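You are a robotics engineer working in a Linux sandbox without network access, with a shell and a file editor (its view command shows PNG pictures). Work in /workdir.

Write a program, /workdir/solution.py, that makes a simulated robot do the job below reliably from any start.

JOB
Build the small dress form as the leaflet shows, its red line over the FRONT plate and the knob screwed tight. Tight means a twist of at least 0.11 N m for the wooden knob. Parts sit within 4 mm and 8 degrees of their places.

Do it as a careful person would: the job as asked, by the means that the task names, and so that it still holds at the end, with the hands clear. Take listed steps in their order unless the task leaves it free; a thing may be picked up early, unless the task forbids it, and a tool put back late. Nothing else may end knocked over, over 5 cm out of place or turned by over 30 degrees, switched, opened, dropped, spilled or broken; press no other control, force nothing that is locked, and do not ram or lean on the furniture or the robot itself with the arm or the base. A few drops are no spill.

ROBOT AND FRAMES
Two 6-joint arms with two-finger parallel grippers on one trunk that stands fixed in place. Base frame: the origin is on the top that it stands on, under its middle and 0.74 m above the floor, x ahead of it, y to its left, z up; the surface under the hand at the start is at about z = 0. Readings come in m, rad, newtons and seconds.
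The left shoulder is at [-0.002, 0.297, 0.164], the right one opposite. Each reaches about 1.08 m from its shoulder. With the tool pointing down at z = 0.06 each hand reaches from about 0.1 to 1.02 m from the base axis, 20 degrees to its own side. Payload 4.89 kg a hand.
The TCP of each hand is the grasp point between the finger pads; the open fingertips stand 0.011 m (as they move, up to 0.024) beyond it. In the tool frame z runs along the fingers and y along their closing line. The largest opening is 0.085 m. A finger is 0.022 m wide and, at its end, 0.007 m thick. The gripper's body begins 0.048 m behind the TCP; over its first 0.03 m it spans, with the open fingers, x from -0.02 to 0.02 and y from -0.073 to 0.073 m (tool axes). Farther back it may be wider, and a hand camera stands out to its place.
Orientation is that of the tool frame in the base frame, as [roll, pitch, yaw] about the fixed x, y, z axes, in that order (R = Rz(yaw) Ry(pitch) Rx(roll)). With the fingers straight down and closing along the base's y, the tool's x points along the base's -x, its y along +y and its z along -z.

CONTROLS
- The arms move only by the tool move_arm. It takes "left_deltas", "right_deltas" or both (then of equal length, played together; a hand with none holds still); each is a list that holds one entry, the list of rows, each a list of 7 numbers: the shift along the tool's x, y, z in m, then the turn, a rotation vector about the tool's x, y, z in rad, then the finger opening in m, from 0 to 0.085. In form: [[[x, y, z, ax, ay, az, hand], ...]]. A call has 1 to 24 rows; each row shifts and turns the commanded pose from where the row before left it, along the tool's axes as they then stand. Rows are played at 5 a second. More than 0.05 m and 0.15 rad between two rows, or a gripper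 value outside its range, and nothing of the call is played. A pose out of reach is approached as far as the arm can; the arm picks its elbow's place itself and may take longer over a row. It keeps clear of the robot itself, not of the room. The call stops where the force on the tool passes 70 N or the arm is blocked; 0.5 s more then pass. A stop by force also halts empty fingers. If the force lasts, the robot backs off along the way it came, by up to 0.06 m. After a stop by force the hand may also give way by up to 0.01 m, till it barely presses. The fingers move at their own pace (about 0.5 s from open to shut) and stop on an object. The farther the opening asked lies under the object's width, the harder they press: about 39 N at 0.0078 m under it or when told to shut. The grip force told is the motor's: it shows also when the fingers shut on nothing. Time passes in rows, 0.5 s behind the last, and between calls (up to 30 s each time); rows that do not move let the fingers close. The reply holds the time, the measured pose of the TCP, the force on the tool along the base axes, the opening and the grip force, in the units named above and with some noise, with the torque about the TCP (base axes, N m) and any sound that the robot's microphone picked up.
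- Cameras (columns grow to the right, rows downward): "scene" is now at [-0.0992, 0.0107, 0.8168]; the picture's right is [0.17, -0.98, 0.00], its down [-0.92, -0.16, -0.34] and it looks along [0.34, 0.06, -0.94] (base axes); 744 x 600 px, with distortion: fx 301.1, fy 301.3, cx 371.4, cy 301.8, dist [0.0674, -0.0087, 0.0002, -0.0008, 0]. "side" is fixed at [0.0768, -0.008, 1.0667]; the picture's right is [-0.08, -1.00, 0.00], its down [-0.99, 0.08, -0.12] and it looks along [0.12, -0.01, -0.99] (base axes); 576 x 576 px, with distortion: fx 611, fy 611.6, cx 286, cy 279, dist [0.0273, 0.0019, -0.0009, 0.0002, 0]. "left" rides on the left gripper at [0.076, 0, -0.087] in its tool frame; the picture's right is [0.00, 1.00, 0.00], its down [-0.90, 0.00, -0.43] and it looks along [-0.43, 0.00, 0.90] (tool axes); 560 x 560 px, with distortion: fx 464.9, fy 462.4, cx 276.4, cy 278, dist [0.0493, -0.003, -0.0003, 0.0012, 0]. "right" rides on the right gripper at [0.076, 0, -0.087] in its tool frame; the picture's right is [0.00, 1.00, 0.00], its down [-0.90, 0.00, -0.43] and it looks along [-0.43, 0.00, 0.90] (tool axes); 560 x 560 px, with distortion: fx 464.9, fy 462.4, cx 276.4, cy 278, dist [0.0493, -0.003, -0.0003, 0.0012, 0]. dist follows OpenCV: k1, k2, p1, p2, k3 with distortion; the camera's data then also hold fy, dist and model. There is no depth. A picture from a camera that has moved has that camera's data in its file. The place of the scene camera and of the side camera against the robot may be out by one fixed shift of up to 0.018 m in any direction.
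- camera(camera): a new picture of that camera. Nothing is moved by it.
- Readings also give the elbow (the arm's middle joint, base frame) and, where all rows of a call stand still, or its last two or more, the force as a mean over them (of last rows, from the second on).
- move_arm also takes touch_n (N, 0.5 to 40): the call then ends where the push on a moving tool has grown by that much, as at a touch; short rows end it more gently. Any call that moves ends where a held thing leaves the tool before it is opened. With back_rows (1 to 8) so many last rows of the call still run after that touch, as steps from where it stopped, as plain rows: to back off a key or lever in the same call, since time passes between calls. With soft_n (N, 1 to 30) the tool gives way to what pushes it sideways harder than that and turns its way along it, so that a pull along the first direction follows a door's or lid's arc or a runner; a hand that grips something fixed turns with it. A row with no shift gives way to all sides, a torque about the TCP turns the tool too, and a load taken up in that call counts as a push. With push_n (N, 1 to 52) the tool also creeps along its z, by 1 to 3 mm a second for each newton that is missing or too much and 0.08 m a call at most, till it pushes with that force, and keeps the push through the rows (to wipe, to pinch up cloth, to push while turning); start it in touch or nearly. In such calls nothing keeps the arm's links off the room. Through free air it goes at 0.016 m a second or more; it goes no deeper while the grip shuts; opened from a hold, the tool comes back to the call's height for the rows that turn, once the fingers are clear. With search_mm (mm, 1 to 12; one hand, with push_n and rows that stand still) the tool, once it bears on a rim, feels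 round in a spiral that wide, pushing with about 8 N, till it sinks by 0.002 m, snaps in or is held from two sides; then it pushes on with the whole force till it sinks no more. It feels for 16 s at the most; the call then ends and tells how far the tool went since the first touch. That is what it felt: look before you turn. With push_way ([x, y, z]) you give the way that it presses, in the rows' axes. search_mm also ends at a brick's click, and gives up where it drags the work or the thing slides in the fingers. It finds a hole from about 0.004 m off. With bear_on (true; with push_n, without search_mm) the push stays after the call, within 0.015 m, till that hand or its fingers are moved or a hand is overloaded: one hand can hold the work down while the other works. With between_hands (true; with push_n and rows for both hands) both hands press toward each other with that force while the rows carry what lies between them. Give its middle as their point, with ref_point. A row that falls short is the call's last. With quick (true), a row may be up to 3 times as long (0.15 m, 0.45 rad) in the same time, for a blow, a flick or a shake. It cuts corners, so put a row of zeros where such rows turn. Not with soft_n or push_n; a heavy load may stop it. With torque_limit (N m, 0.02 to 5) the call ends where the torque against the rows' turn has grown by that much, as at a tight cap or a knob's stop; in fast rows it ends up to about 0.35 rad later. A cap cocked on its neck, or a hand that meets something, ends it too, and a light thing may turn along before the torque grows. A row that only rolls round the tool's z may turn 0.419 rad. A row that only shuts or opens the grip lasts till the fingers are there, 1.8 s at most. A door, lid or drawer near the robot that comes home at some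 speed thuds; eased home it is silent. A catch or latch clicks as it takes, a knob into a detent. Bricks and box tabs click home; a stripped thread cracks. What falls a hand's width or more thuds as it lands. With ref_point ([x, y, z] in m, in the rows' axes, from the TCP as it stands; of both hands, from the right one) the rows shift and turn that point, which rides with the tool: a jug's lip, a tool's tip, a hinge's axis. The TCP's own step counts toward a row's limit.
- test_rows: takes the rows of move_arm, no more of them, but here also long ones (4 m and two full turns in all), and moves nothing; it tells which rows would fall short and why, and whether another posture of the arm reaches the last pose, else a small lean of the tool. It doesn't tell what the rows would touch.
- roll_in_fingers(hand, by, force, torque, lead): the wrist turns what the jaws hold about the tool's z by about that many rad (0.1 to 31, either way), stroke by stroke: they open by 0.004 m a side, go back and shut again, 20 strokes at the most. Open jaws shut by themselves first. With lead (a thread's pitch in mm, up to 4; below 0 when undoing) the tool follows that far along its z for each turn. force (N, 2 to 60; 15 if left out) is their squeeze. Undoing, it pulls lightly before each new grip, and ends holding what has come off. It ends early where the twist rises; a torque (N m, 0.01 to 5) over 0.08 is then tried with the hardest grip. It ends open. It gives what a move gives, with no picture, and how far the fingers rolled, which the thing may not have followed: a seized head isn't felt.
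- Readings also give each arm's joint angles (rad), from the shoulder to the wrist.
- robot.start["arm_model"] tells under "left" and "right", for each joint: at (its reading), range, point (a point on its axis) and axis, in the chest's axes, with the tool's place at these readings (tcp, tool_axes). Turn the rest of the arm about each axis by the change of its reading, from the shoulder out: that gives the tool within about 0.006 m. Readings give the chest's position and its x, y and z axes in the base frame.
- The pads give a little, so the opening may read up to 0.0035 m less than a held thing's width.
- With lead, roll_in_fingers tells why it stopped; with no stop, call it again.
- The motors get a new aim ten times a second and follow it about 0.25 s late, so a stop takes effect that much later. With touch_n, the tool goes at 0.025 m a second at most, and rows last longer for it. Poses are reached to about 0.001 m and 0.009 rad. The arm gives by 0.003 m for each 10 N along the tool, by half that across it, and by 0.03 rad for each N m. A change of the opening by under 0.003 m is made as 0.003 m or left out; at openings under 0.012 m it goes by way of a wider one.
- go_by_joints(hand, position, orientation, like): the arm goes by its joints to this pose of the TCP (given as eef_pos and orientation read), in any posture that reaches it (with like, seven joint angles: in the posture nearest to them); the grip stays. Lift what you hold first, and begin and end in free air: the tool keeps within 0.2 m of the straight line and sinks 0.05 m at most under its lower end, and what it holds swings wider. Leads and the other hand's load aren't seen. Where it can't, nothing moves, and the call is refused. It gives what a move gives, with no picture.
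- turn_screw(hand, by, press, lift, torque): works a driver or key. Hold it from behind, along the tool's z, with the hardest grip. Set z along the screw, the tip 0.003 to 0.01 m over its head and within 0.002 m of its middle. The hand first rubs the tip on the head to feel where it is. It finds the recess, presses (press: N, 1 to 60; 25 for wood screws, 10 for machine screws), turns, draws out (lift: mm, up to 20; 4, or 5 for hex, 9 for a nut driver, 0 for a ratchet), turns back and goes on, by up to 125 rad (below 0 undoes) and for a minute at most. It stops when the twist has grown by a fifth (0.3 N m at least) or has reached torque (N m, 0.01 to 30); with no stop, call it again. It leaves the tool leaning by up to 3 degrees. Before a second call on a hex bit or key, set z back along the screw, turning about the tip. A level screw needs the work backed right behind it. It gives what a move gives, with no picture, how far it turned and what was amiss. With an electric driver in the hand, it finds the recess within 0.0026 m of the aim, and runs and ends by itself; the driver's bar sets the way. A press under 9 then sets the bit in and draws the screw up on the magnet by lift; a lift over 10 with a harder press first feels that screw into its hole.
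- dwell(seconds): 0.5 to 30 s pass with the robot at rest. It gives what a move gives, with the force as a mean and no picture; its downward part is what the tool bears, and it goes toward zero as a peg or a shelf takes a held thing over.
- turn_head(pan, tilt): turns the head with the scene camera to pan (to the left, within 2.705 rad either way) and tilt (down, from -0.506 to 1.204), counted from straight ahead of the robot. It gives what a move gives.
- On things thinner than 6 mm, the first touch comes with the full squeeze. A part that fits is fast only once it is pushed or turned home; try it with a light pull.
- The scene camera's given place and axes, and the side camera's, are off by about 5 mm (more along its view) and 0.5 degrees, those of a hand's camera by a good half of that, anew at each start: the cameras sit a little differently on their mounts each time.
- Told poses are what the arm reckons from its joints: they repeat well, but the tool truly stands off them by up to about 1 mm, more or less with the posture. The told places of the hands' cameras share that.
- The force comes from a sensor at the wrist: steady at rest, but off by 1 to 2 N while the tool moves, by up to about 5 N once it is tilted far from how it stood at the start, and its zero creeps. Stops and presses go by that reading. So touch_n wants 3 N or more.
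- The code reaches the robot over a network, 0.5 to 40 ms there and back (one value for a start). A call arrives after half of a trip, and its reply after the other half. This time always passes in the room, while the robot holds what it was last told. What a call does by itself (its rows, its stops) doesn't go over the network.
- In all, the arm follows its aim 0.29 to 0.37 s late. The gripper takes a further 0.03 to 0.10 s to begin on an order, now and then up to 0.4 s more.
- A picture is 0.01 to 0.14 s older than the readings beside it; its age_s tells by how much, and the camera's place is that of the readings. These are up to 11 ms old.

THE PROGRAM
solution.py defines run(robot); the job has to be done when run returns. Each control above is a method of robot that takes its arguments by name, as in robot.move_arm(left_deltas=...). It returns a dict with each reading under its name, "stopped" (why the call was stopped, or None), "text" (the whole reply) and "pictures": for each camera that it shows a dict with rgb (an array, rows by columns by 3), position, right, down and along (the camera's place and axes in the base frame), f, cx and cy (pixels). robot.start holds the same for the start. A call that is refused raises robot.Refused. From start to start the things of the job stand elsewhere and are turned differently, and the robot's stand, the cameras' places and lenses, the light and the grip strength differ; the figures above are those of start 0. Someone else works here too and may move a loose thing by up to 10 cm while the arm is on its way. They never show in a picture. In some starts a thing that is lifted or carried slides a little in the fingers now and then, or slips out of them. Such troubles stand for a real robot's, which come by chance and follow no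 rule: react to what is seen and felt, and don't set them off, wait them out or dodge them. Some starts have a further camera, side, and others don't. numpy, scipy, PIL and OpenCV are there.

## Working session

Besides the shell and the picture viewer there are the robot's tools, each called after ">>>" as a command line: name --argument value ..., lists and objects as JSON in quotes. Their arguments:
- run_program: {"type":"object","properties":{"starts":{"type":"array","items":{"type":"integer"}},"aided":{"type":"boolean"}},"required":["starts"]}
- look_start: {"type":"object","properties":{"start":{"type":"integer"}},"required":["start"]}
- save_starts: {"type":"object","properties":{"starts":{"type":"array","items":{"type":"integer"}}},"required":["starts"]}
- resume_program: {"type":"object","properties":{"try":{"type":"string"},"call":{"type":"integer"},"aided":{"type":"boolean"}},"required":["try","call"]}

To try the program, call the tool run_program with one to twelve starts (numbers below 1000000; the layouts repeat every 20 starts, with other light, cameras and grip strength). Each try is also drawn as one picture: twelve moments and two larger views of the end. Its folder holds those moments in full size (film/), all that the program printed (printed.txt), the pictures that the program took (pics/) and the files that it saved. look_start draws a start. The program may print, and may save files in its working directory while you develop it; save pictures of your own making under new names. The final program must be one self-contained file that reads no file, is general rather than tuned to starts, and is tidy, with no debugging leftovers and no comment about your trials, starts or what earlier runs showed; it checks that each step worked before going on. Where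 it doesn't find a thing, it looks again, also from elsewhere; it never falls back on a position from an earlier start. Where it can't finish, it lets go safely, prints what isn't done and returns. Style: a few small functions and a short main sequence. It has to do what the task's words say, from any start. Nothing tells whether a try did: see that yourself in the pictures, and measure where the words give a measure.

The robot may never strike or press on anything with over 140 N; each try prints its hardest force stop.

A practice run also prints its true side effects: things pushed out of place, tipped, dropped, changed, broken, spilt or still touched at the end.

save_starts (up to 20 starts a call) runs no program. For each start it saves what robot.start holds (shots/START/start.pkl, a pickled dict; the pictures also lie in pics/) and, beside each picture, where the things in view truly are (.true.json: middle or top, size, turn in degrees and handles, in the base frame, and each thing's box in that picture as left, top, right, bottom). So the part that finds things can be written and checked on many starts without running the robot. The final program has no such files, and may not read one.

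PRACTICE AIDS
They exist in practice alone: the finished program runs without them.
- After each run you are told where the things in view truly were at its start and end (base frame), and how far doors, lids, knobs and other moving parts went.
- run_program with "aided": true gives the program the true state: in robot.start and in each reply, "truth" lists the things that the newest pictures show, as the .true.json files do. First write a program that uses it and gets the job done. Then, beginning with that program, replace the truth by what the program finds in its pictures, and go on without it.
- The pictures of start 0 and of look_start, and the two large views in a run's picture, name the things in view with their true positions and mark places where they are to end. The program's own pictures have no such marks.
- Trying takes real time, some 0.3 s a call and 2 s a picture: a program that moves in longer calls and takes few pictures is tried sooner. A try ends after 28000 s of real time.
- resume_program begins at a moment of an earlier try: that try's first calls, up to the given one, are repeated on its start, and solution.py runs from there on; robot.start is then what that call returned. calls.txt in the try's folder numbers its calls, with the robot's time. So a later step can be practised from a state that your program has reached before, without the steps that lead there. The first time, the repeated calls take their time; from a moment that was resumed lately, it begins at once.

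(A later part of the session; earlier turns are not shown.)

```bash
cd /workdir/dev; cat src/a_geometry* src/b_shapes* src/c_arms*
```

```text
"""Builds the small dress form: pole, dish, column, hip, waist, bust, neck plate, knob and the two arms.

Every thing is found by fitting the outline of its shape to pictures from a hand camera. Poses are 4 x 4 matrices;
a thing's own frame has z up and its front toward -y. One hand works at a time while the other is parked.
"""
from dataclasses import dataclass
from functools import cache

import cv2
import numpy as np
from numpy.linalg import inv, norm
from scipy.spatial import cKDTree
from scipy.spatial.transform import Rotation

MM = 0.001
PI = np.pi
UP = np.array([0.0, 0.0, 1.0])


class Mishap(Exception):
    """A step did not go as planned."""


# ------------------------------------------------------------------------------------------------------------ poses

def shift(x=0.0, y=0.0, z=0.0):
    offset = np.stack(np.broadcast_arrays(x, y, z), -1)
    pose = np.zeros(offset.shape[:-1] + (4, 4)) + np.eye(4)
    pose[..., :3, 3] = offset
    return pose


def turn(axis, angle):
    i, j = {"x": (1, 2), "y": (2, 0), "z": (0, 1)}[axis]
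    pose = np.zeros(np.shape(angle) + (4, 4)) + np.eye(4)
    pose[..., i, i] = pose[..., j, j] = np.cos(angle)
    pose[..., j, i], pose[..., i, j] = np.sin(angle), -np.sin(angle)
    return pose


def from_twist(twist):
    """The pose for a shift followed by a rotation vector."""
    pose = shift(*twist.T[:3])
    pose[..., :3, :3] = Rotation.from_rotvec(twist[..., 3:]).as_matrix()
    return pose


def to_twist(pose):
    return np.r_[pose[:3, 3], Rotation.from_matrix(pose[:3, :3]).as_rotvec()]


def between(start, end, step, angle=0.12):
    """Poses along the straight way from start to end, the end included."""
    twist = to_twist(inv(start) @ end)
    count = max(1, int(np.ceil(max(norm(twist[:3]) / step, norm(twist[3:]) / angle))))
    return [start @ from_twist(twist * (k + 1) / count) for k in range(count)]


def placed(pose, points):
    return points @ pose[:3, :3].T + pose[:3, 3]


def placed_in_each(poses, points):
    return points @ poses[:, :3, :3].transpose(0, 2, 1) + poses[:, None, :3, 3]


def unit(vectors):
    return vectors / (norm(vectors, axis=-1, keepdims=True) + 1e-12)


# ---------------------------------------------------------------------------------------- shapes, measures in mm

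@dataclass(eq=False)
class Shape:
    edges: np.ndarray       # both ends and the normals of the two faces that meet there
    sharp: np.ndarray       # edges that show even where they are no outline
    faces: np.ndarray       # triangles

    def __add__(self, other):
        return Shape(*map(np.concatenate, zip(vars(self).values(), vars(other).values())))

    def moved(self, pose):
        edges = np.concatenate([placed(pose, self.edges[:, :2]), self.edges[:, 2:] @ pose[:3, :3].T], 1)
        return Shape(edges, self.sharp, placed(pose, self.faces))


def ring(a, z, b=None, y=0.0, power=2.0, count=32):
    angle = (np.arange(count) + 0.5) * 2 * PI / count
    c, s = np.cos(angle), np.sin(angle)
    size = (abs(c) ** power + abs(s) ** power) ** (-1 / power)
    return np.c_[a * size * c, y + (b or a) * size * s, z + 0 * angle] * MM


def oblong(a, z, b=None, x=0.0, y=0.0):
    return (np.array([[1, 1, 0], [-1, 1, 0], [-1, -1, 0], [1, -1, 0]]) * [a, b or a, 0] + [x, y, z]) * MM


def loft(*rings):
    """The closed body through rings that are listed from the bottom outward and up."""
    a = np.array([0 * rings[0] + rings[0].mean(0), *rings, 0 * rings[0] + rings[-1].mean(0)])
    b = np.roll(a, -1, 1)
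    n = unit(np.cross(b[1:] - a[:-1], a[1:] - b[:-1]))
    edges = np.r_[np.stack([a[1:-1], b[1:-1], n[:-1], n[1:]], 2),
                  np.stack([a[1:-2], a[2:-1], n[1:-1], np.roll(n[1:-1], 1, 1)], 2)].reshape(-1, 4, 3)
    faces = np.r_[np.stack([a[1:-1], b[1:-1], b[2:]], 2), np.stack([a[:-2], b[1:-1], a[1:-1]], 2)]
    return Shape(edges, (edges[:, 2] * edges[:, 3]).sum(1) < 0.72, faces.reshape(-1, 3, 3))


def turned(*profile, count=32):
    return loft(*[ring(radius, z, count=count) for radius, z in profile])


def padded(*profile, chest=()):
    rings = [ring(a, z, b, y, 2.4 if a > 15 else 2) for a, b, y, z in profile]
    for points, swell in zip(rings, chest):
        points[:, 1] -= swell * MM * (points[:, 1] < 0) * np.exp(-((abs(points[:, 0]) / MM - 15) / 9) ** 2)
    return loft(*rings)


def block(a, b, bottom, top, x=0.0, y=0.0):
    return loft(oblong(a, bottom, b, x, y), oblong(a, top, b, x, y))


def mark(outline, normal=UP):
    """A closed line on a flat face."""
    edges = np.stack([outline, np.roll(outline, -1, 0), 0 * outline + normal, 0 * outline + normal], 1)
    return Shape(edges, np.ones(len(edges), bool), np.zeros((0, 3, 3)))


def bore(bottom, top):
    return mark(oblong(5.3, top)) + mark(oblong(5.3, bottom), -UP)


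def bracket(x, y, top):
    return block(4.3, 8.8, top - 14, top, x, y) + mark(oblong(1.8, top, 6.3, x, y))


def box(a, b, bottom, top, x=0.0, y=0.0, lean=0.0):
    """A solid to keep clear of: its pose and half sizes. With b = 0 it is a cylinder."""
    middle = shift(x * MM, y * MM, (bottom + top) / 2 * MM)
    return middle @ turn("x", lean), np.array([a, b, (top - bottom) / 2]) * MM


SHAPES = {
    "leaflet": loft(oblong(210, 0, 96.5), oblong(210, 265, 1, y=37.5)),
    "stand board": block(105, 100, 0, 8) + block(11.9, 11.9, 8, 33.6, -68.2, 62),
    "body board": block(105, 100, 0, 8) + block(5.8, 38.9, 8, 134, 56.4, 53.2)
    + bracket(66.7, 28.3, 134) + bracket(66.7, 78.3, 134),
    "foot": turned((60, 0), (60, 7.1), (56.7, 10.6), (20, 13.2), count=48) + block(9.8, 9.8, 13.2, 37)
    + mark(oblong(5.15, 37)) + mark(oblong(16.3, 13.2, 5.4, y=-47.6)),
    "pole": loft(oblong(4, 0), oblong(5, 2), oblong(5, 233), oblong(4, 235)) + turned((4, 235), (4, 244.3), (3, 246)),
    "dish": turned((20, 0), (28.1, 3), (29.1, 14.1), (27.1, 14.1), (26.1, 6.1), (20, 5.1)) + bore(0, 5.1),
    "column": turned((13.9, 0), (14, 4.1), (10.7, 7), (13.6, 13.1), (14, 22.3), (13.4, 30.4), (9.6, 35.2), (14, 38.3),
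                     (14, 42)) + bore(0, 42),
    "hip": padded((42.3, 25.8, 0.9, 0), (43.2, 27, 1.3, 12), (42.6, 26.8, 1.6, 24), (38.8, 24.8, 1.1, 38),
                  (33.2, 21.9, 0, 50)) + bore(0, 50),
    "waist": padded((33.2, 21.9, 0, 0), (29.8, 20, 0, 8), (28.4, 19.6, 0, 14), (29.5, 20.1, 0, 20), (32.1, 21.4, 0, 28))
    + bore(0, 28),
    "bust": padded((32.2, 21.4, 0, 0), (34.9, 22.5, 0, 12), (36.5, 24, 0, 20), (37.5, 23, 0, 28), (38.4, 21, 0, 40),
                   (39.7, 16, 0.4, 50), (32.9, 14, 1, 57), (12.9, 13, 0, 64), (12.5, 12.5, 0, 76),
                   chest=(0, 3.5, 8.5, 7.5, 2))
    + bore(0, 76) + bracket(-42.7, 0, 48) + bracket(42.7, 0, 48),
    "neck plate": turned((14.4, 0), (15.05, 8.2), (13.1, 10)) + bore(0, 10),
    "knob": turned((10.9, 0), (10.9, 2.7), (10.3, 4.9), (13.2, 9.3), (13.6, 16), (13.4, 20), (11.5, 23.7), (5.8, 26.9),
                   (1, 28)),
    "arm": turned((5.1, -121), (6.9, -112), (8.4, -80), (9.45, -50), (10.6, -17), (9.6, -6.1), (6.05, 0), count=24)
    + block(4.6, 5.9, -8.3, -5.3, -12.6) + block(1.5, 5.9, -25, -8.3, -15.7),
}
SOLIDS = {
    "leaflet": [box(210, 4, -17, 283, y=-28, lean=-0.468), box(210, 4, -4, 270, y=65, lean=0.219),
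                box(210, 55, 0, 120, y=25)],
    "stand board": [box(105, 100, 0, 8), box(12, 12, 8, 34, -68, 62), box(6, 6, 8, 30, 35, 45)]
    + [box(5, 5, 8, 22, x, y) for x, y in ((-68, -50), (0, -55), (66, -55))],
    "body board": [box(105, 100, 0, 8), box(6, 39, 8, 134, 56.4, 53.2)]
    + [box(5, 5, 8, 24, x, y) for x, y in ((-52, -52), (52, -52), (-48, 48))],
    "foot": [box(60, 0, 0, 13), box(10, 10, 13, 37)],
    "pole": [box(5, 5, 0, 246)],
    "dish": [box(29, 0, 0, 14)],
    "column": [box(14, 0, 0, 42)],
    "hip": [box(42, 27, 0, 38, y=1), box(34, 22, 38, 50)],
    "waist": [box(32, 22, 0, 28)],
    "bust": [box(36, 27, 0, 48, y=-3), box(47, 9, 34, 48), box(34, 14, 48, 60), box(13, 0, 60, 76)],
    "neck plate": [box(15, 0, 0, 10)],
    "knob": [box(13.6, 0, 0, 28)],
    "arm": [box(10.6, 0, -122, 0)],
}
ROOM = [box(3000, 3000, -999, 0), box(3000, 500, 0, 3000, y=-1100), box(500, 3000, 0, 3000, x=1190),
        box(210, 620, 615, 1000, x=625), box(65, 20, 510, 620, 625, 355), box(65, 20, 510, 620, 625, -355)]
MAST = [box(47, 0, 0, 100), box(103, 22, 98, 126, x=-28), box(100, 140, 790, 1010, x=-160),
        (shift(-0.083, 0, 0.46) @ turn("y", -0.22), np.array([0.018, 0.018, 0.36]))]
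UNSEEN = [box(250, 600, 0, 268, x=450), box(150, 170, 0, 268, x=50)]
HANGING = shift(-15.7 * MM, 0, -15 * MM) @ turn("y", 0.062) @ shift(15.7 * MM, 0, 15 * MM)
PEGS = {"stand board": {"pole": (-68, 62, 8), "dish": (34.7, 45.1, 14), "column": (-68, -50, 8),
                        "neck plate": (0, -55, 8), "knob": (66, -55, 8)},
        "body board": {"hip": (-52, -52.5, 8), "waist": (52, -52, 8), "bust": (-48, 48.2, 8),
                       "first arm": (82.4, 78.3, 142.6), "second arm": (82.4, 28.3, 142.6)}}


def kind(name):
    return "arm" if name.endswith("arm") else name


def settled(name, pose):
    """How a part that is put in this pose comes to rest: an arm swings in on its hook."""
    return pose @ HANGING if kind(name) == "arm" else pose


def on_pegs(board):
    return {name: settled(name, shift(*np.multiply(place, MM))) for name, place in PEGS[board].items()}


def shape_of(name):
    """A thing goes by its name; a group of things by its shape."""
    return name if isinstance(name, Shape) else SHAPES[kind(name)]


@cache
def surface(name):
    return np.concatenate([np.linspace(a, b, int(norm(b - a) / 0.002) + 2)[:-1] for a, b in shape_of(name).edges[:, :2]])


def middle(name, pose):
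    heights = surface(name)[:, 2]
    return placed(pose, UP * (heights.min() + heights.max()) / 2)


def resting(name, pose):
    """The part turned as in this pose, on the table with its middle over the origin."""
    return shift(*-middle(name, pose)[:2], -placed(pose, surface(name))[:, 2].min()) @ pose


def lying(name, tilt, roll):
    return resting(name, turn("x", np.radians(tilt)) @ turn("z", np.radians(roll)))


def on_its_side(name):
    """The ways in which a part lies still on its side."""
    rests = [lying(name, 90, roll) for roll in range(0, 360, 15)]
    heights = np.array([middle(name, rest)[2] for rest in rests])
    return [rest for rest, height in zip(rests, heights) if height < heights.min() + 0.003]


# ------------------------------------------------------------------------------------- the arms and their clearance

HANDS = ("right", "left")
MIRROR = {"right": np.eye(4), "left": np.diag([1.0, -1, 1, 1])}
SHOULDER = shift(0.06, -0.42, 0.164)
LIMITS = np.array([[-2.967, 2.967], [-1.658, 1.954], [0.035, 2.862], [-1.151, 4.764], [0.3, 2.84], [-3.054, 3.054]])
PARKED = {"right": np.array([1.5, -0.08, 0.32, 0.24, 1.57, 0]), "left": np.array([1.4, -0.4, 0.9, 0.5, 1.57, 0])}
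DOWN = turn("y", PI)
CAMERA_LEAN = 0.4433
CAMERA = shift(0.076, 0, -0.087) @ turn("y", -CAMERA_LEAN) @ turn("z", PI / 2)
WIDEST = 0.085


def link_poses(hand, joints):
    """The poses of the four links and of the tool, for each row of joint angles."""
    q = np.atleast_2d(joints).T
    links = [MIRROR[hand] @ SHOULDER @ turn("z", q[0])]
    links.append(links[-1] @ shift(0, 0.138, 0) @ turn("y", q[1]))
    links.append(links[-1] @ shift(0, -0.131, 0.425) @ turn("y", q[2]))
    links.append(links[-1] @ shift(0, 0.127, 0.392) @ turn("y", -q[3]))
    wrist = links[-1] @ shift(x=0.1) @ turn("x", PI / 2 - q[4]) @ turn("z", -q[5])
    return links + [wrist @ DOWN @ shift(z=0.242) @ MIRROR[hand]]


def joints_for(hand, tools, margin=0.14):
    """Joint angles with the elbow up for each tool pose; nan where they do not keep the margin to their limits."""
    wrist = inv(SHOULDER) @ MIRROR[hand] @ np.reshape(tools, (-1, 4, 4)) @ MIRROR[hand] @ shift(z=-0.242) @ DOWN
    x, y, z = wrist[:, :3, 3].T
    with np.errstate(invalid="ignore"):
        pan = np.arctan2(y, x) - np.arcsin(0.134 / np.hypot(x, y))
        w = turn("z", -pan) @ wrist
        pitch = np.arctan2(w[:, 0, 2], w[:, 2, 2])
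        out, up = w[:, 0, 3] - 0.1 * np.cos(pitch), z + 0.1 * np.sin(pitch)
        elbow = np.arccos((out ** 2 + up ** 2 - 0.425 ** 2 - 0.392 ** 2) / (2 * 0.425 * 0.392))
        lift = np.arctan2(out, up) - np.arctan2(0.392 * np.sin(elbow), 0.425 + 0.392 * np.cos(elbow))
        q = np.c_[pan, lift, elbow, lift + elbow - pitch, np.arccos(-w[:, 1, 2]), -np.arctan2(w[:, 1, 0], w[:, 1, 1])]
        q = (q - LIMITS.mean(1) + PI) % (2 * PI) - PI + LIMITS.mean(1)
        q[~((q > LIMITS[:, 0] + margin) & (q < LIMITS[:, 1] - margin)).all(1)] = np.nan
    return q


def pointing(heading, tilt):
    """The tool pointing down, then tilted about its closing line; a tilt above zero raises the camera."""
    return turn("z", heading) @ turn("y", tilt) @ DOWN


def beads(start, end, radius, count):
    """A row of spheres: centres and radii."""
    return np.c_[np.linspace(start, end, count), np.zeros(count) + radius]


LINKS = [np.r_[beads((0, 0, -0.15), (0, 0, 0.015), np.linspace(0.083, 0.063, 5), 5),
               beads((0, 0.04, 0), (0, 0.15, 0), 0.064, 4)],
         np.r_[beads((0, 0, 0.05), (0, 0, 0.375), [0.06, 0.05] + [0.046] * 5 + [0.05, 0.06], 9),
               beads((0, 0.012, 0.425), (0, -0.125, 0.425), 0.063, 5)],
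         np.r_[beads((0, 0, 0.05), (0, 0, 0.36), [0.055] + [0.041] * 9, 10),
               beads((0, -0.018, 0.392), (0, 0.09, 0.392), 0.043, 5)],
         beads((-0.022, 0, 0), (0.07, 0, 0), 0.043, 5)]
BASE, UPPER_ARM, FOREARM, WRIST, HAND = slice(0, 5), slice(0, 16), slice(16, 36), slice(36, None), slice(46, None)


def tip_reach(gap):
    """How far the fingertips stand beyond the TCP at this opening."""
    return 0.011 + 0.0572 * (np.sqrt(1 - ((gap / 2 - 0.0051) / 0.0572) ** 2) - 0.757)


@cache
def hand_beads(gap, leeway=0.0):
    """The wrist, the camera, the fingers and the casing on the back; the leeway thins the last two for close work."""
    tip, y = tip_reach(gap), gap / 2
    crank = np.arccos((y - 0.0055) / 0.0575) - 0.99
    knuckle, follower = np.array([0, 0.0306 + 0.0317 * np.cos(crank), 0.0317 * np.sin(crank) - 0.0835]), (0, y, tip)
    finger = np.concatenate(
        [beads((x, y + 0.0035, tip - 0.004), (x, y + 0.0035, tip - 0.032), 0.0035, 5) for x in (-0.007, 0, 0.007)]
        + [beads((-0.0095, y + 0.002, tip - 0.0015), (0.0095, y + 0.002, tip - 0.0015), 0.0015, 2)]
        + [beads((x, 0.013, -0.0775), np.add(follower, (x, 0.008, -0.044)), 0.008, 4) for x in (-0.011, 0.011)]
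        + [beads(knuckle, np.add(follower, (0, 0.025, -0.051)), 0.0075, 5), beads((0, 0.04, -0.08), knuckle, 0.008, 2),
           beads(np.add(follower, (0, 0.009, -0.02)), np.add(follower, (0, 0.016, -0.042)), 0.007, 3)])
    casing = np.concatenate([beads((-0.049, -0.01, z), (-0.049, 0.01, z), 0.005, 3) for z in (-0.087, -0.102, -0.117)])
    slim = np.r_[finger, finger * [1, -1, 1, 1], casing] - [0, 0, 0, leeway]
    return np.r_[beads((0, 0, -0.265), (0, 0, -0.115), np.linspace(0.043, 0.039, 7), 7),
                 beads((0, -0.018, -0.068), (0, 0.018, -0.068), 0.021, 3),
                 beads((0, -0.012, -0.09), (0, 0.012, -0.09), 0.03, 2),
                 beads((0.04, 0, -0.115), (0.066, 0, -0.108), 0.01, 3),
                 beads((0.083, -0.004, -0.102), (0.083, 0.004, -0.102), 0.021, 2), slim]


def part_beads(name, pose):
    rows = []
    for place, (a, b, c) in SOLIDS[kind(name)]:
        radius = min(a, b or a, c, 0.012)
        spans = [np.linspace(radius - s, s - radius, int(s / radius + 0.99)) for s in (a, b or a, c)]
        centres = np.stack(np.meshgrid(*spans), -1).reshape(-1, 3)
        rows.append(np.c_[placed(pose @ place, centres), radius + 0 * centres[:, 0]])
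    return np.concatenate(rows)


def arm_beads(hand, joints, on_tool):
    groups = LINKS + [on_tool]
    centres = [placed_in_each(poses, group[:, :3]) for poses, group in zip(link_poses(hand, joints), groups)]
    return np.concatenate(centres, 1), np.concatenate(groups)[:, 3]


def gap_to_solids(centres, radii, solids, enough=0.06):
    """For each set of beads the least gap to the solids."""
    least = np.full(len(centres), enough)
    low, high = centres.min(0) - (radii + enough)[:, None], centres.max(0) + (radii + enough)[:, None]
    for pose, (a, b, c) in solids:
        extent = abs(pose[:3, :3]) @ [a, b or a, c]
        near = ((low < pose[:3, 3] + extent) & (high > pose[:3, 3] - extent)).all(1)
        if near.any():
            x, y, z = abs(pose[:3, :3].T @ (centres[:, near].reshape(-1, 3) - pose[:3, 3]).T)
            out = np.array([x - a, y - b, z - c] if b else [np.hypot(x, y) - a, z - c])
            gaps = np.sqrt((np.maximum(out, 0) ** 2).sum(0)) + np.minimum(out.max(0), 0)
            least = np.minimum(least, (gaps.reshape(len(centres), -1) - radii[near]).min(1))
    return least


def gap_to_beads(centres, radii, others, other_radii, enough=0.06):
    reach = (radii[:, None] + other_radii + enough)[..., None]
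    near = (centres.min(0)[:, None] < others.max(0) + reach) & (centres.max(0)[:, None] > others.min(0) - reach)
    i, j = np.nonzero(near.all(-1))
    return (norm(centres[:, i] - others[:, j], axis=2) - radii[i] - other_radii[j]).min(1, initial=enough)


def clearance(hand, joints, on_tool, solids, resting=PARKED):
    """For each row of joint angles the least gap to the solids, the room and the robot, the other arm resting."""
    joints = np.atleast_2d(joints)
    least, valid = np.full(len(joints), -1.0), ~np.isnan(joints).any(1)
    if valid.any():
        other = HANDS[1 - HANDS.index(hand)]
        c, r = arm_beads(hand, joints[valid], on_tool)
        moving = c[:, BASE.stop:], r[BASE.stop:]
        to_robot = [gap_to_beads(c, r, *arm_beads(other, resting[other], hand_beads(WIDEST))) - 0.024,
                    gap_to_beads(c[:, WRIST], r[WRIST], c[:, UPPER_ARM], r[UPPER_ARM]) - 0.024,
                    gap_to_beads(c[:, HAND], r[HAND], c[:, FOREARM], r[FOREARM]) - 0.012,
                    gap_to_solids(*moving, MAST) - 0.008]
        least[valid] = np.min(to_robot + [gap_to_solids(*moving, ROOM + solids)], 0)
    return least


def joint_line(start, end, step=0.03):
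    return np.linspace(start, end, int(abs(end - start).max() / step) + 2)


def find_way(is_free, start, end, tries=2500):
    """Joint angles to pass from start to end, by growing a random tree from each of them; None if there is no way."""
    rng = np.random.default_rng(0)
    low = np.maximum(np.minimum(start, end) - 0.8, LIMITS[:, 0] + 0.1)
    high = np.minimum(np.maximum(start, end) + 0.8, LIMITS[:, 1] - 0.1)

    def is_open(a, b):
        return is_free(joint_line(a, b, 0.2)) and is_free(joint_line(a, b))

    def grow(branches, goal, reach):
        branch = min(branches, key=lambda b: abs(b[-1] - goal) @ [3, 3, 2, 1, 1, 0.5])
        node = branch[-1] + (goal - branch[-1]) * min(1, reach / (abs(goal - branch[-1]).max() + 1e-9))
        if is_open(branch[-1], node):
            branches.append(branch + [node])
            return True
        return False

    if is_open(start, end):
        return [start, end]
    trees = [[start]], [[end]]
    for k in range(tries):
        this, other = trees[k % 2], trees[1 - k % 2]
        if grow(this, rng.uniform(low, high), rng.choice([0.15, 0.5])) and grow(other, this[-1][-1], 9):
            way = trees[0][-1] + trees[1][-1][-2::-1]
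            way = [q for a, b in zip(way, way[1:]) for q in joint_line(a, b, 0.4)[:-1]] + [end]
            for _ in range(50):
                i, j = sorted(rng.integers(0, len(way), 2))
                if j > i + 1 and is_open(way[i], way[j]):
                    way = way[:i + 1] + way[j:]
            return way
    return None
```

```bash
cd /workdir/dev; cat src/d_vision* src/e_rig*
```

```text
# ----------------------------------------------------------------------------------------------------------- seeing

class View:
    """A picture, the pose of its camera and the faces that stand in its way, by name."""

    def __init__(self, picture, pose, screens):
        self.picture, self.pose, self.screens = picture, pose, screens
        self.image = picture["rgb"].astype(np.float32)

    def project(self, points):
        lens = self.picture
        x, y, z = np.moveaxis((points - self.pose[:3, 3]) @ self.pose[:3, :3], -1, 0)
        x, y = x / np.maximum(z, 1e-3), y / np.maximum(z, 1e-3)
        k1, k2, p1, p2 = lens["dist"][:4]
        r2 = np.minimum(x * x + y * y, 4)
        k = 1 + k1 * r2 + k2 * r2 * r2
        return np.stack([lens["cx"] + lens["f"] * (x * k + 2 * p1 * x * y + p2 * (r2 + 2 * x * x)),
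                         lens["cy"] + lens["fy"] * (y * k + 2 * p2 * x * y + p1 * (r2 + 2 * y * y))], -1)

    def shows(self, pixels):
        return ((pixels > 4) & (pixels < np.array(self.image.shape[1::-1]) - 5)).all(-1)

    def eye_in(self, pose):
        return placed(inv(pose), self.pose[:3, 3])

    def only(self, *names):
        """The same view with none but the named screens."""
        return View(self.picture, self.pose, {name: self.screens[name] for name in names})

    def across(self, points, directions):
        """The pixels of points on edges, and the directions across these edges in the picture."""
        pixels = self.project(points)
        return pixels, unit(self.project(points + 1e-4 * directions) - pixels)[:, ::-1] * [-1, 1]


def finger_faces(gap):
    tip, y = tip_reach(gap) / MM, gap / 2 / MM
    boxes = [(13, 6, tip - 40, tip + 2, y + 4.5), (20, 18, -80, tip - 33, y + 16), (10, 5, tip - 40, tip - 8, y + 12)]
    return np.concatenate([block(*size, y=side * middle).faces for *size, middle in boxes for side in (-1, 1)])


def is_hidden(points, eye, faces):
    rays, corners = points - eye, faces - eye
    normals = np.cross(corners[:, 1] - corners[:, 0], corners[:, 2] - corners[:, 0])
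    levels = (normals * corners[:, 0]).sum(1)
    sides = np.cross(corners, np.roll(corners, -1, 1))
    middle = rays.mean(0)
    near = (levels < 0) & (sides @ middle < norm(sides, axis=2) * norm(rays - middle, axis=1).max()).all(1)
    hit = (rays * (1 - 0.003 / norm(rays, axis=1, keepdims=True))) @ normals[near].T < levels[near]
    for side in range(3):
        hit &= rays @ sides[near, side].T <= 0
    return hit.any(1)


def in_sight(view, name, pose, points):
    """Which of these points on a thing, given in its frame, the view should show."""
    points, others = placed(pose, points), [faces for other, faces in view.screens.items() if other != name]
    seen = view.shows(view.project(points))
    if seen.any():
        screens = np.concatenate([placed(pose, shape_of(name).faces)] + others)
        seen[seen] = ~is_hidden(points[seen], view.pose[:3, 3], screens)
    return seen


def outline(view, name, pose, spacing=4.0):
    """Points on those edges of a thing that the view should show, and the edges' directions, in the thing's frame."""
    shape = shape_of(name)
    to_eye = unit(view.eye_in(pose) - shape.edges[:, :2].mean(1))
    facing = (shape.edges[:, 2:] * to_eye[:, None]).sum(2)
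    ends = shape.edges[(facing.prod(1) < 0) | (shape.sharp & (facing.max(1) > 0.15)), :2]
    lengths = norm(np.diff(view.project(placed(pose, ends)), axis=1)[:, 0], axis=1)
    run = np.r_[0, np.cumsum(np.minimum(lengths, 1500))]
    index, share = np.divmod(np.interp(np.arange(spacing / 2, run[-1], spacing), run, np.arange(len(run))), 1)
    start, end = ends[index.astype(int)].transpose(1, 0, 2)
    points = start + share[:, None] * (end - start)
    keep = in_sight(view, name, pose, points)
    return points[keep], unit(end - start)[keep]


def nearest_edges(view, pixels, across, reach):
    """How far across each pixel the nearest clear edge lies, and its strength from 0 to 1."""
    steps = np.arange(-reach - 1.5, reach + 1.6, 0.5)
    line = pixels[:, None] + steps[:, None] * across[:, None]
    colours = np.mean([cv2.remap(view.image, np.float32(line + across[:, None, ::-1] * [side, -side]), None,
                                 cv2.INTER_CUBIC, borderMode=cv2.BORDER_REPLICATE) for side in (-1.5, 0, 1.5)], 0)
    change = colours[:, 3:] + colours[:, 2:-1] - colours[:, 1:-2] - colours[:, :-3]
    size, contrast = norm(change, axis=2), norm(change / (colours[:, 2:-1] + colours[:, 1:-2] + 60), axis=2)
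    before, here, after, offsets = size[:, :-2], size[:, 1:-1], size[:, 2:], steps[3:-2] - 0.25
    strength = np.minimum(contrast[:, 1:-1] / 0.15, 1) * (here >= before) * (here > after)
    best = np.argmax(strength * np.exp(-0.7 * (offsets / reach) ** 2), 1)
    before, here, after, strength = (a[np.arange(len(best)), best] for a in (before, here, after, strength))
    return offsets[best] + 0.25 * np.clip((before - after) / (before - 2 * here + after - 1e-6), -1, 1), strength


def match_edges(view, name, pose, reach):
    """Outline points, the pixels of the edges found near them, the directions across and the strengths."""
    points, directions = outline(view, name, pose)
    if len(points) < 8:
        return np.zeros((0, 3)), np.zeros((0, 2)), np.zeros((0, 2)), np.zeros(0)
    pixels, across = view.across(placed(pose, points), directions @ pose[:3, :3].T)
    offsets, strength = nearest_edges(view, pixels, across, reach)
    return points, pixels + offsets[:, None] * across, across, strength


def support(views, name, pose):
    """The share of the thing's outline that lies on edges in the views."""
    strength = np.concatenate([match_edges(view, name, pose, 1.5)[3] for view in views])
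    return strength.sum() / (len(strength) + 10)


def fit(views, name, pose, slack, pivot, start=np.zeros(6), reaches=(8, 5, 3, 2, 2), camera_slack=np.zeros(6)):
    """Moves a pose till the thing's outline lies on the edges in the views; gives it and the camera's correction.

    The slack tells how far it is expected to shift along and turn about the axes of the pivot.
    """
    scale = np.r_[slack, camera_slack]
    freedoms = np.diag(scale)[scale > 0]

    def poses_at(x):
        twists = x @ freedoms
        return pivot @ from_twist(twists[:6]) @ inv(pivot) @ pose, from_twist(twists[6:])

    def as_told(x):
        thing, correction = poses_at(x)
        return [view.pose @ inv(view.pose @ correction) @ thing for view in views]

    def misses(x):
        return np.concatenate([((view.project(placed(thing, points)) - pixels) * across).sum(1)
                               for view, thing, (points, pixels, across, _) in zip(views, as_told(x), matches)])

    x = np.r_[start, np.zeros(6)][scale > 0]
    for reach in reaches:
        matches = [match_edges(view, name, thing, reach) for view, thing in zip(views, as_told(x))]
        trust = np.concatenate([match[3] for match in matches]) ** 2
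        trust *= 100 * len(views) / (len(trust) + 100)
        miss, step = misses(x), 0 * x
        slopes = np.array([(misses(x + 0.01 * axis) - miss) / 0.01 for axis in np.eye(len(x))])
        for k in range(8):
            weights = trust / (1 + ((miss + step @ slopes) / (reach * max(0.25, 0.7 ** k))) ** 2)
            step = -np.linalg.solve(slopes * weights @ slopes.T + np.eye(len(x)), slopes * weights @ miss + x)
        x = x + step
    return poses_at(x)


def edge_maps(view, tolerance):
    """For each of eight directions, how clear an edge lies within so many pixels."""
    image = cv2.GaussianBlur(view.image, (0, 0), 0.8 + tolerance / 6)
    gx, gy = (cv2.Sobel(image, cv2.CV_32F, *order) * (0.8 + tolerance / 6) / (image + 30) for order in ((1, 0), (0, 1)))
    change = [norm(gx * np.cos(k * PI / 8) + gy * np.sin(k * PI / 8), axis=2) for k in range(8)]
    disc = cv2.getStructuringElement(cv2.MORPH_ELLIPSE, (2 * int(tolerance * 0.7) + 1,) * 2)
    maps = [cv2.dilate(np.float32(np.clip((change[k] - 2 * change[k - 4]) / 0.3, 0, 1)), disc) for k in range(8)]
    maps = np.array([cv2.GaussianBlur(edges, (0, 0), tolerance / 2.5) for edges in maps])
    maps[:, [0, -1]] = maps[:, :, [0, -1]] = 0
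    return maps - 0.4 * maps.mean(0)


def look_up(maps, directions, pixels):
    column, row = np.moveaxis(np.clip(pixels + 0.5, 0, np.array(maps.shape[:0:-1]) - 1).astype(int), -1, 0)
    return maps[directions, row, column]


def sketch(view, name, pose, count=90):
    """Some points of the outline in the thing's frame, and which of the eight directions runs across each."""
    points, directions = outline(view, name, pose)
    chosen = np.unique(np.linspace(0, len(points), count, endpoint=False).astype(int))[:len(points)]
    across = view.across(placed(pose, points[chosen]), directions[chosen] @ pose[:3, :3].T)[1]
    return points[chosen], np.round(np.arctan2(across[:, 1], across[:, 0]) / (PI / 8)).astype(int) % 8


def locate(views, name, pose, slack, pivot):
    """The best fit from several likely starts within the slack, and its support."""
    starts = np.random.default_rng(0).normal(size=(3000, 6))
    variants = pivot @ from_twist(starts * slack) @ inv(pivot) @ pose
    scores = -0.005 * (starts ** 2).sum(1)
    for view in views:
        points, directions = sketch(view, name, pose)
        pixels = view.project(placed_in_each(variants, points))
        scores += look_up(edge_maps(view, 3), directions, pixels).sum(1) / (len(points) + 10) / len(views)
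    fits = [fit(views, name, pose, slack, pivot, start)[0] for start in [0 * slack, *starts[np.argsort(-scores)[:4]]]]
    return max(((pose, support(views, name, pose)) for pose in fits), key=lambda found: found[1])


def search(views, name, spot, radius, rests, count=12):
    """Rough poses, the best first, for a thing that stands in one of the rests within the radius of a spot."""
    size = max(norm(placed(rest, surface(name))[:, :2], axis=1).max() for rest in rests)
    top = max(placed(rest, surface(name))[:, 2].max() for rest in rests)
    step = max(size / 20, 0.0025)
    margin, span = int(size / step) + 2, int(radius / step)
    z, y, x = np.mgrid[0:top / step + 2, -span - margin:span + margin + 1, -span - margin:span + margin + 1] * step
    volumes = []
    for view in views:
        maps = edge_maps(view, step * view.picture["f"] / norm(view.pose[:3, 3] - spot))
        volume = look_up(maps, slice(None), view.project(np.stack([x, y, z], -1) + spot))
        volumes.append(np.lib.stride_tricks.sliding_window_view(volume, (2 * span + 1,) * 2, (2, 3)))
    found = []
    for pose in [turn("z", yaw) @ rest for rest in rests for yaw in np.arange(0, 2 * PI, 2 * step / size)]:
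        scores, total = 0, 10
        for view, volume in zip(views, volumes):
            points, directions = sketch(view.only(), name, shift(*spot) @ pose)
            i, j, k = np.round(placed(pose, points) / step).astype(int).T
            scores, total = scores + volume[directions, k, j + margin, i + margin].sum(0), total + len(points)
        j, i = np.unravel_index(np.argmax(scores), np.shape(scores))
        found.append((scores[j, i] / total, shift(*spot + step * np.array([i - span, j - span, 0])) @ pose))
    return [pose for _, pose in sorted(found, key=lambda item: -item[0])[:count]]


def red_line(views, name, pose):
    """Up to 1 if the views show the red line where this pose has it, down to -1 if they show none there."""
    if name not in ("hip", "waist", "bust"):
        return 0
    middles = shape_of(name).edges[:, :2].mean(1)
    _, y, z = middles[(abs(middles[:, 0]) < 1e-4) & (middles[:, 1] < -0.0135)].T
    heights = np.linspace(0.002, z.max() - 0.002, 20)
    line, votes = np.c_[0 * heights, np.interp(heights, z, y) - 0.0005, heights], []
    for view in views:
        red, green = view.image[..., 0], view.image[..., 1]
        is_red = cv2.dilate(np.uint8(red - green > 0.3 * (red + green + 20)), np.ones((11, 11)))
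        seen = in_sight(view, name, pose, line) & (unit(view.eye_in(pose) - line)[:, 1] < -0.3)
        votes += list(2.0 * look_up(is_red[None], 0, view.project(placed(pose, line[seen]))) - 1)
    return sum(votes) / (len(votes) + 5)


def has_its_colour(views, name, pose):
    """Whether the views show the part's stuff in this pose: yellow brass, dark wood or pale cloth."""
    faces, colours = shape_of(name).faces, []
    normals = np.cross(faces[:, 1] - faces[:, 0], faces[:, 2] - faces[:, 0])
    for view in views:
        areas = (normals @ view.eye_in(pose)).clip(0).cumsum()
        points = faces[np.searchsorted(areas, np.linspace(0, areas[-1], 150))].mean(1)
        pixels = view.project(placed(pose, points[in_sight(view, name, pose, points)]))
        colours.append(look_up(view.image.transpose(2, 0, 1), slice(None), pixels))
    red, green, blue = np.concatenate(colours, 1) + 8
    brass, wood = blue < 0.66 * green, (green < 90) & (red > 1.17 * green)
    right = brass if name in ("pole", "dish", "neck plate") else wood if name in ("column", "knob") else ~brass & ~wood
    return right.sum() > 0.15 * len(right)


# ------------------------------------------------------------------------------------- the robot and what it knows

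class Rig:
    """The robot with its working hand, and what is known of the things."""

    def __init__(self, robot):
        self.robot, self.now, self.hand = robot, robot.start, HANDS[0]
        self.openings = dict.fromkeys(HANDS, WIDEST)
        self.corrections = {}   # of the cameras on their mounts
        self.poses = {}         # of the things that stand or lie somewhere
        self.held = {}          # the part in the hand, with its pose in the tool frame
        self.lost = {}          # the last known poses of parts that are not there any more
        self.former = {}        # the poses from which parts have been taken
        self.shunned = []       # the tool poses of grips that have failed
        self.done = {}          # the parts that are built in, with their poses in the foot's frame
        self.loads = {"leaflet": {}, **{board: on_pegs(board) for board in PEGS}, "foot": self.done}
        self.unseen = []        # the space that has not been looked into
        self.is_tight = False   # the knob
        self.whim, self.random = 0, np.random.default_rng(0)    # after a mishap the choices are varied

    def reading(self, name):
        return np.array(self.now[f"{self.hand}_{name}"])

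    @property
    def joints(self):
        return {hand: np.delete(self.now[f"{hand}_joint angles"], 2) for hand in HANDS}

    @property
    def gap(self):
        return float(self.reading("finger_gap"))

    @property
    def tool(self):
        pose = shift(*self.reading("eef_pos"))
        pose[:3, :3] = Rotation.from_euler("xyz", self.reading("orientation")).as_matrix()
        return pose

    def solids(self, without=()):
        return [(pose @ place, size) for name, pose in self.poses.items() if name not in without
                for place, size in SOLIDS[kind(name)]]

    def place(self, carrier, pose):
        """Notes where the leaflet, a board or the foot is, and with it all that it carries."""
        self.poses.update({carrier: pose, **{name: pose @ place for name, place in self.loads[carrier].items()}})

    def laden(self, carrier):
        return sum((shape_of(name).moved(place) for name, place in self.loads[carrier].items()), shape_of(carrier))

    def remove(self, name):
        """Notes that a part has left its place, and gives the pose that it had."""
        for load in self.loads.values():
            load.pop(name, None)
        self.former[name] = self.poses.pop(name)
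        return self.former[name]

    def on_tool(self):
        return np.concatenate([hand_beads(self.gap)] + [part_beads(*held) for held in self.held.items()])

    def play(self, poses, **options):
        """Takes the tool through the poses, five a second; tells why it stopped short, if it did."""
        rows = [[*to_twist(inv(a) @ b).tolist(), self.openings[self.hand]] for a, b in zip([self.tool] + poses, poses)]
        for first in range(0, len(rows), 24):
            self.now = self.robot.move_arm(**{f"{self.hand}_deltas": [rows[first:first + 24]]}, **options)
            if self.held and ("left the tool" in str(self.now["stopped"]) or self.gap < self.openings[self.hand] + 0.004):
                name, in_tool = self.held.popitem()
                self.lost[name] = self.tool @ in_tool
                raise Mishap("it slipped out of the fingers")
            if self.now["stopped"]:
                return self.now["stopped"]
        return None

    def slide(self, goal, step=0.015):
        """Goes straight to the goal and comes to rest."""
        if self.play(between(self.tool, goal, step) + [goal]):
            raise Mishap("the hand was stopped on its way")

    def feel(self, goal, step=0.001, force=8, **options):
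        """Goes straight toward the goal; tells whether a touch ended that."""
        return bool(self.play(between(self.tool, goal, step, 0.02), touch_n=force, **options))

    def load(self):
        """The downward force on the resting tool."""
        self.now = self.robot.dwell(seconds=0.5)
        return -self.reading("force")[2]

    def set_opening(self, opening):
        opening = float(np.clip(opening, 0, WIDEST))
        if opening != self.openings[self.hand]:
            self.openings[self.hand] = opening
            self.play([self.tool] * 2)

    def travel(self, goal):
        """Goes to these joint angles by a way that is clear of everything known."""
        start, around = self.joints[self.hand], (self.on_tool(), self.solids() + self.unseen, self.joints)
        at_ends = clearance(self.hand, [start, goal], *around)

        def is_free(joints):
            near_ends = at_ends - 0.002 + 0.05 * abs(joints[:, None] - [start, goal]).max(2)
            return (clearance(self.hand, joints, *around) > np.minimum(near_ends.min(1), 0.018)).all()

        way = find_way(is_free, start, goal) if at_ends[1] > 0 else None
        log("travel", self.hand, goal, at_ends, way and len(way))
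        if way is None:
            raise Mishap("there is no free way for the arm")
        joints = np.concatenate([joint_line(a, b, 0.004) for a, b in zip(way, way[1:])])
        tools = link_poses(self.hand, joints)[-1]
        turns = Rotation.from_matrix(tools[:-1, :3, :3].transpose(0, 2, 1) @ tools[1:, :3, :3]).magnitude()
        times = np.max([norm(np.diff(tools[:, :3, 3], axis=0), axis=1) / 0.035, turns / 0.125,
                        abs(np.diff(joints, axis=0)).max(1) / 0.125], 0).cumsum()
        stopped = self.play(list(tools[1:][np.diff(np.floor(times), prepend=0) > 0]) + [tools[-1]] * 3)
        if stopped or abs(self.joints[self.hand] - goal).max() > 0.08:
            raise Mishap("the arm did not get where it was sent")

    def reach(self, tool):
        self.travel(joints_for(self.hand, tool, 0.03)[0])

    def has_room(self, tools):
        return clearance(self.hand, joints_for(self.hand, tools), self.on_tool(), self.solids()) > 0.012

    def park(self):
        self.travel(PARKED[self.hand])

    def use(self, hand):
        if hand != self.hand:
            self.park()
            self.hand = hand

    def screens(self, tool):
        things = {**self.poses, **{name: tool @ in_tool for name, in_tool in self.held.items()}}
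        return {"fingers": placed(tool, finger_faces(self.gap)),
                **{name: placed(pose, shape_of(name).faces) for name, pose in things.items()}}

    def snap(self):
        picture = self.robot.camera(camera=self.hand)["pictures"][self.hand]
        pose = shift(*picture["position"])
        pose[:3, :3] = Rotation.from_matrix(np.c_[picture["right"], picture["down"], picture["along"]]).as_matrix()
        return View(picture, pose @ self.corrections.get(self.hand, np.eye(4)), self.screens(self.tool))

    def vantage(self, hand, point, distance, slants, taken, without):
        """The cost and the joint angles of the handiest pose from which a hand's camera has the point in sight."""
        headings, slant = (np.radians(a).ravel() for a in np.meshgrid(range(0, 360, 20), slants))
        cameras = pointing(headings, CAMERA_LEAN - slant) @ CAMERA
        cameras[:, :3, 3] = point - distance * cameras[:, :3, 2]
        joints = joints_for(hand, cameras @ inv(CAMERA))
        on_tool = self.on_tool() if self.held else np.concatenate([hand_beads(gap) for gap in (0.02, 0.05, WIDEST)])
        room = clearance(hand, joints, on_tool, self.solids() + self.unseen)
        sight = point - cameras[:, None, :3, 2] * np.linspace(0.03, distance, 12)[:, None]
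        hidden = gap_to_solids(sight, np.zeros(12), self.solids(without) + MAST, 0.02)
        costs = abs(joints - (self.joints if hand == self.hand else PARKED)[hand]).max(1) + 3 * (hand != self.hand)
        costs += 2 * abs(slant - slant[0]) - 30 * np.minimum(room, 0.04) - 200 * hidden
        costs += self.whim * self.random.random(len(costs))
        for view in taken:
            costs += 10 * np.maximum(cameras[:, :3, 2] @ view.pose[:3, 2] - 0.8, 0) / 0.2
        costs = np.where((room > 0.016) & (hidden > 0), costs, np.inf)
        return costs.min(), joints[costs.argmin()]

    def look_at(self, point, distance, count=1, slants=(0, 14, -15, 28), hands=HANDS, through=()):
        """Up to so many views of the point from about that far, from different sides; slants in degrees from above."""
        views = []
        for _ in range(count):
            for extra in (0, 0.06, 0.14):
                offers = {hand: self.vantage(hand, point, distance + extra, slants, views, through)
                          for hand in ([self.hand] if self.held else hands)}
                hand = min(offers, key=lambda h: offers[h][0])
                if offers[hand][0] < np.inf:
                    self.use(hand)
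                    self.travel(offers[hand][1])
                    self.set_opening(self.openings[hand] if self.held else WIDEST)
                    views.append(self.snap())
                    break
        if not views:
            raise Mishap("there is no room to look")
        return views
```

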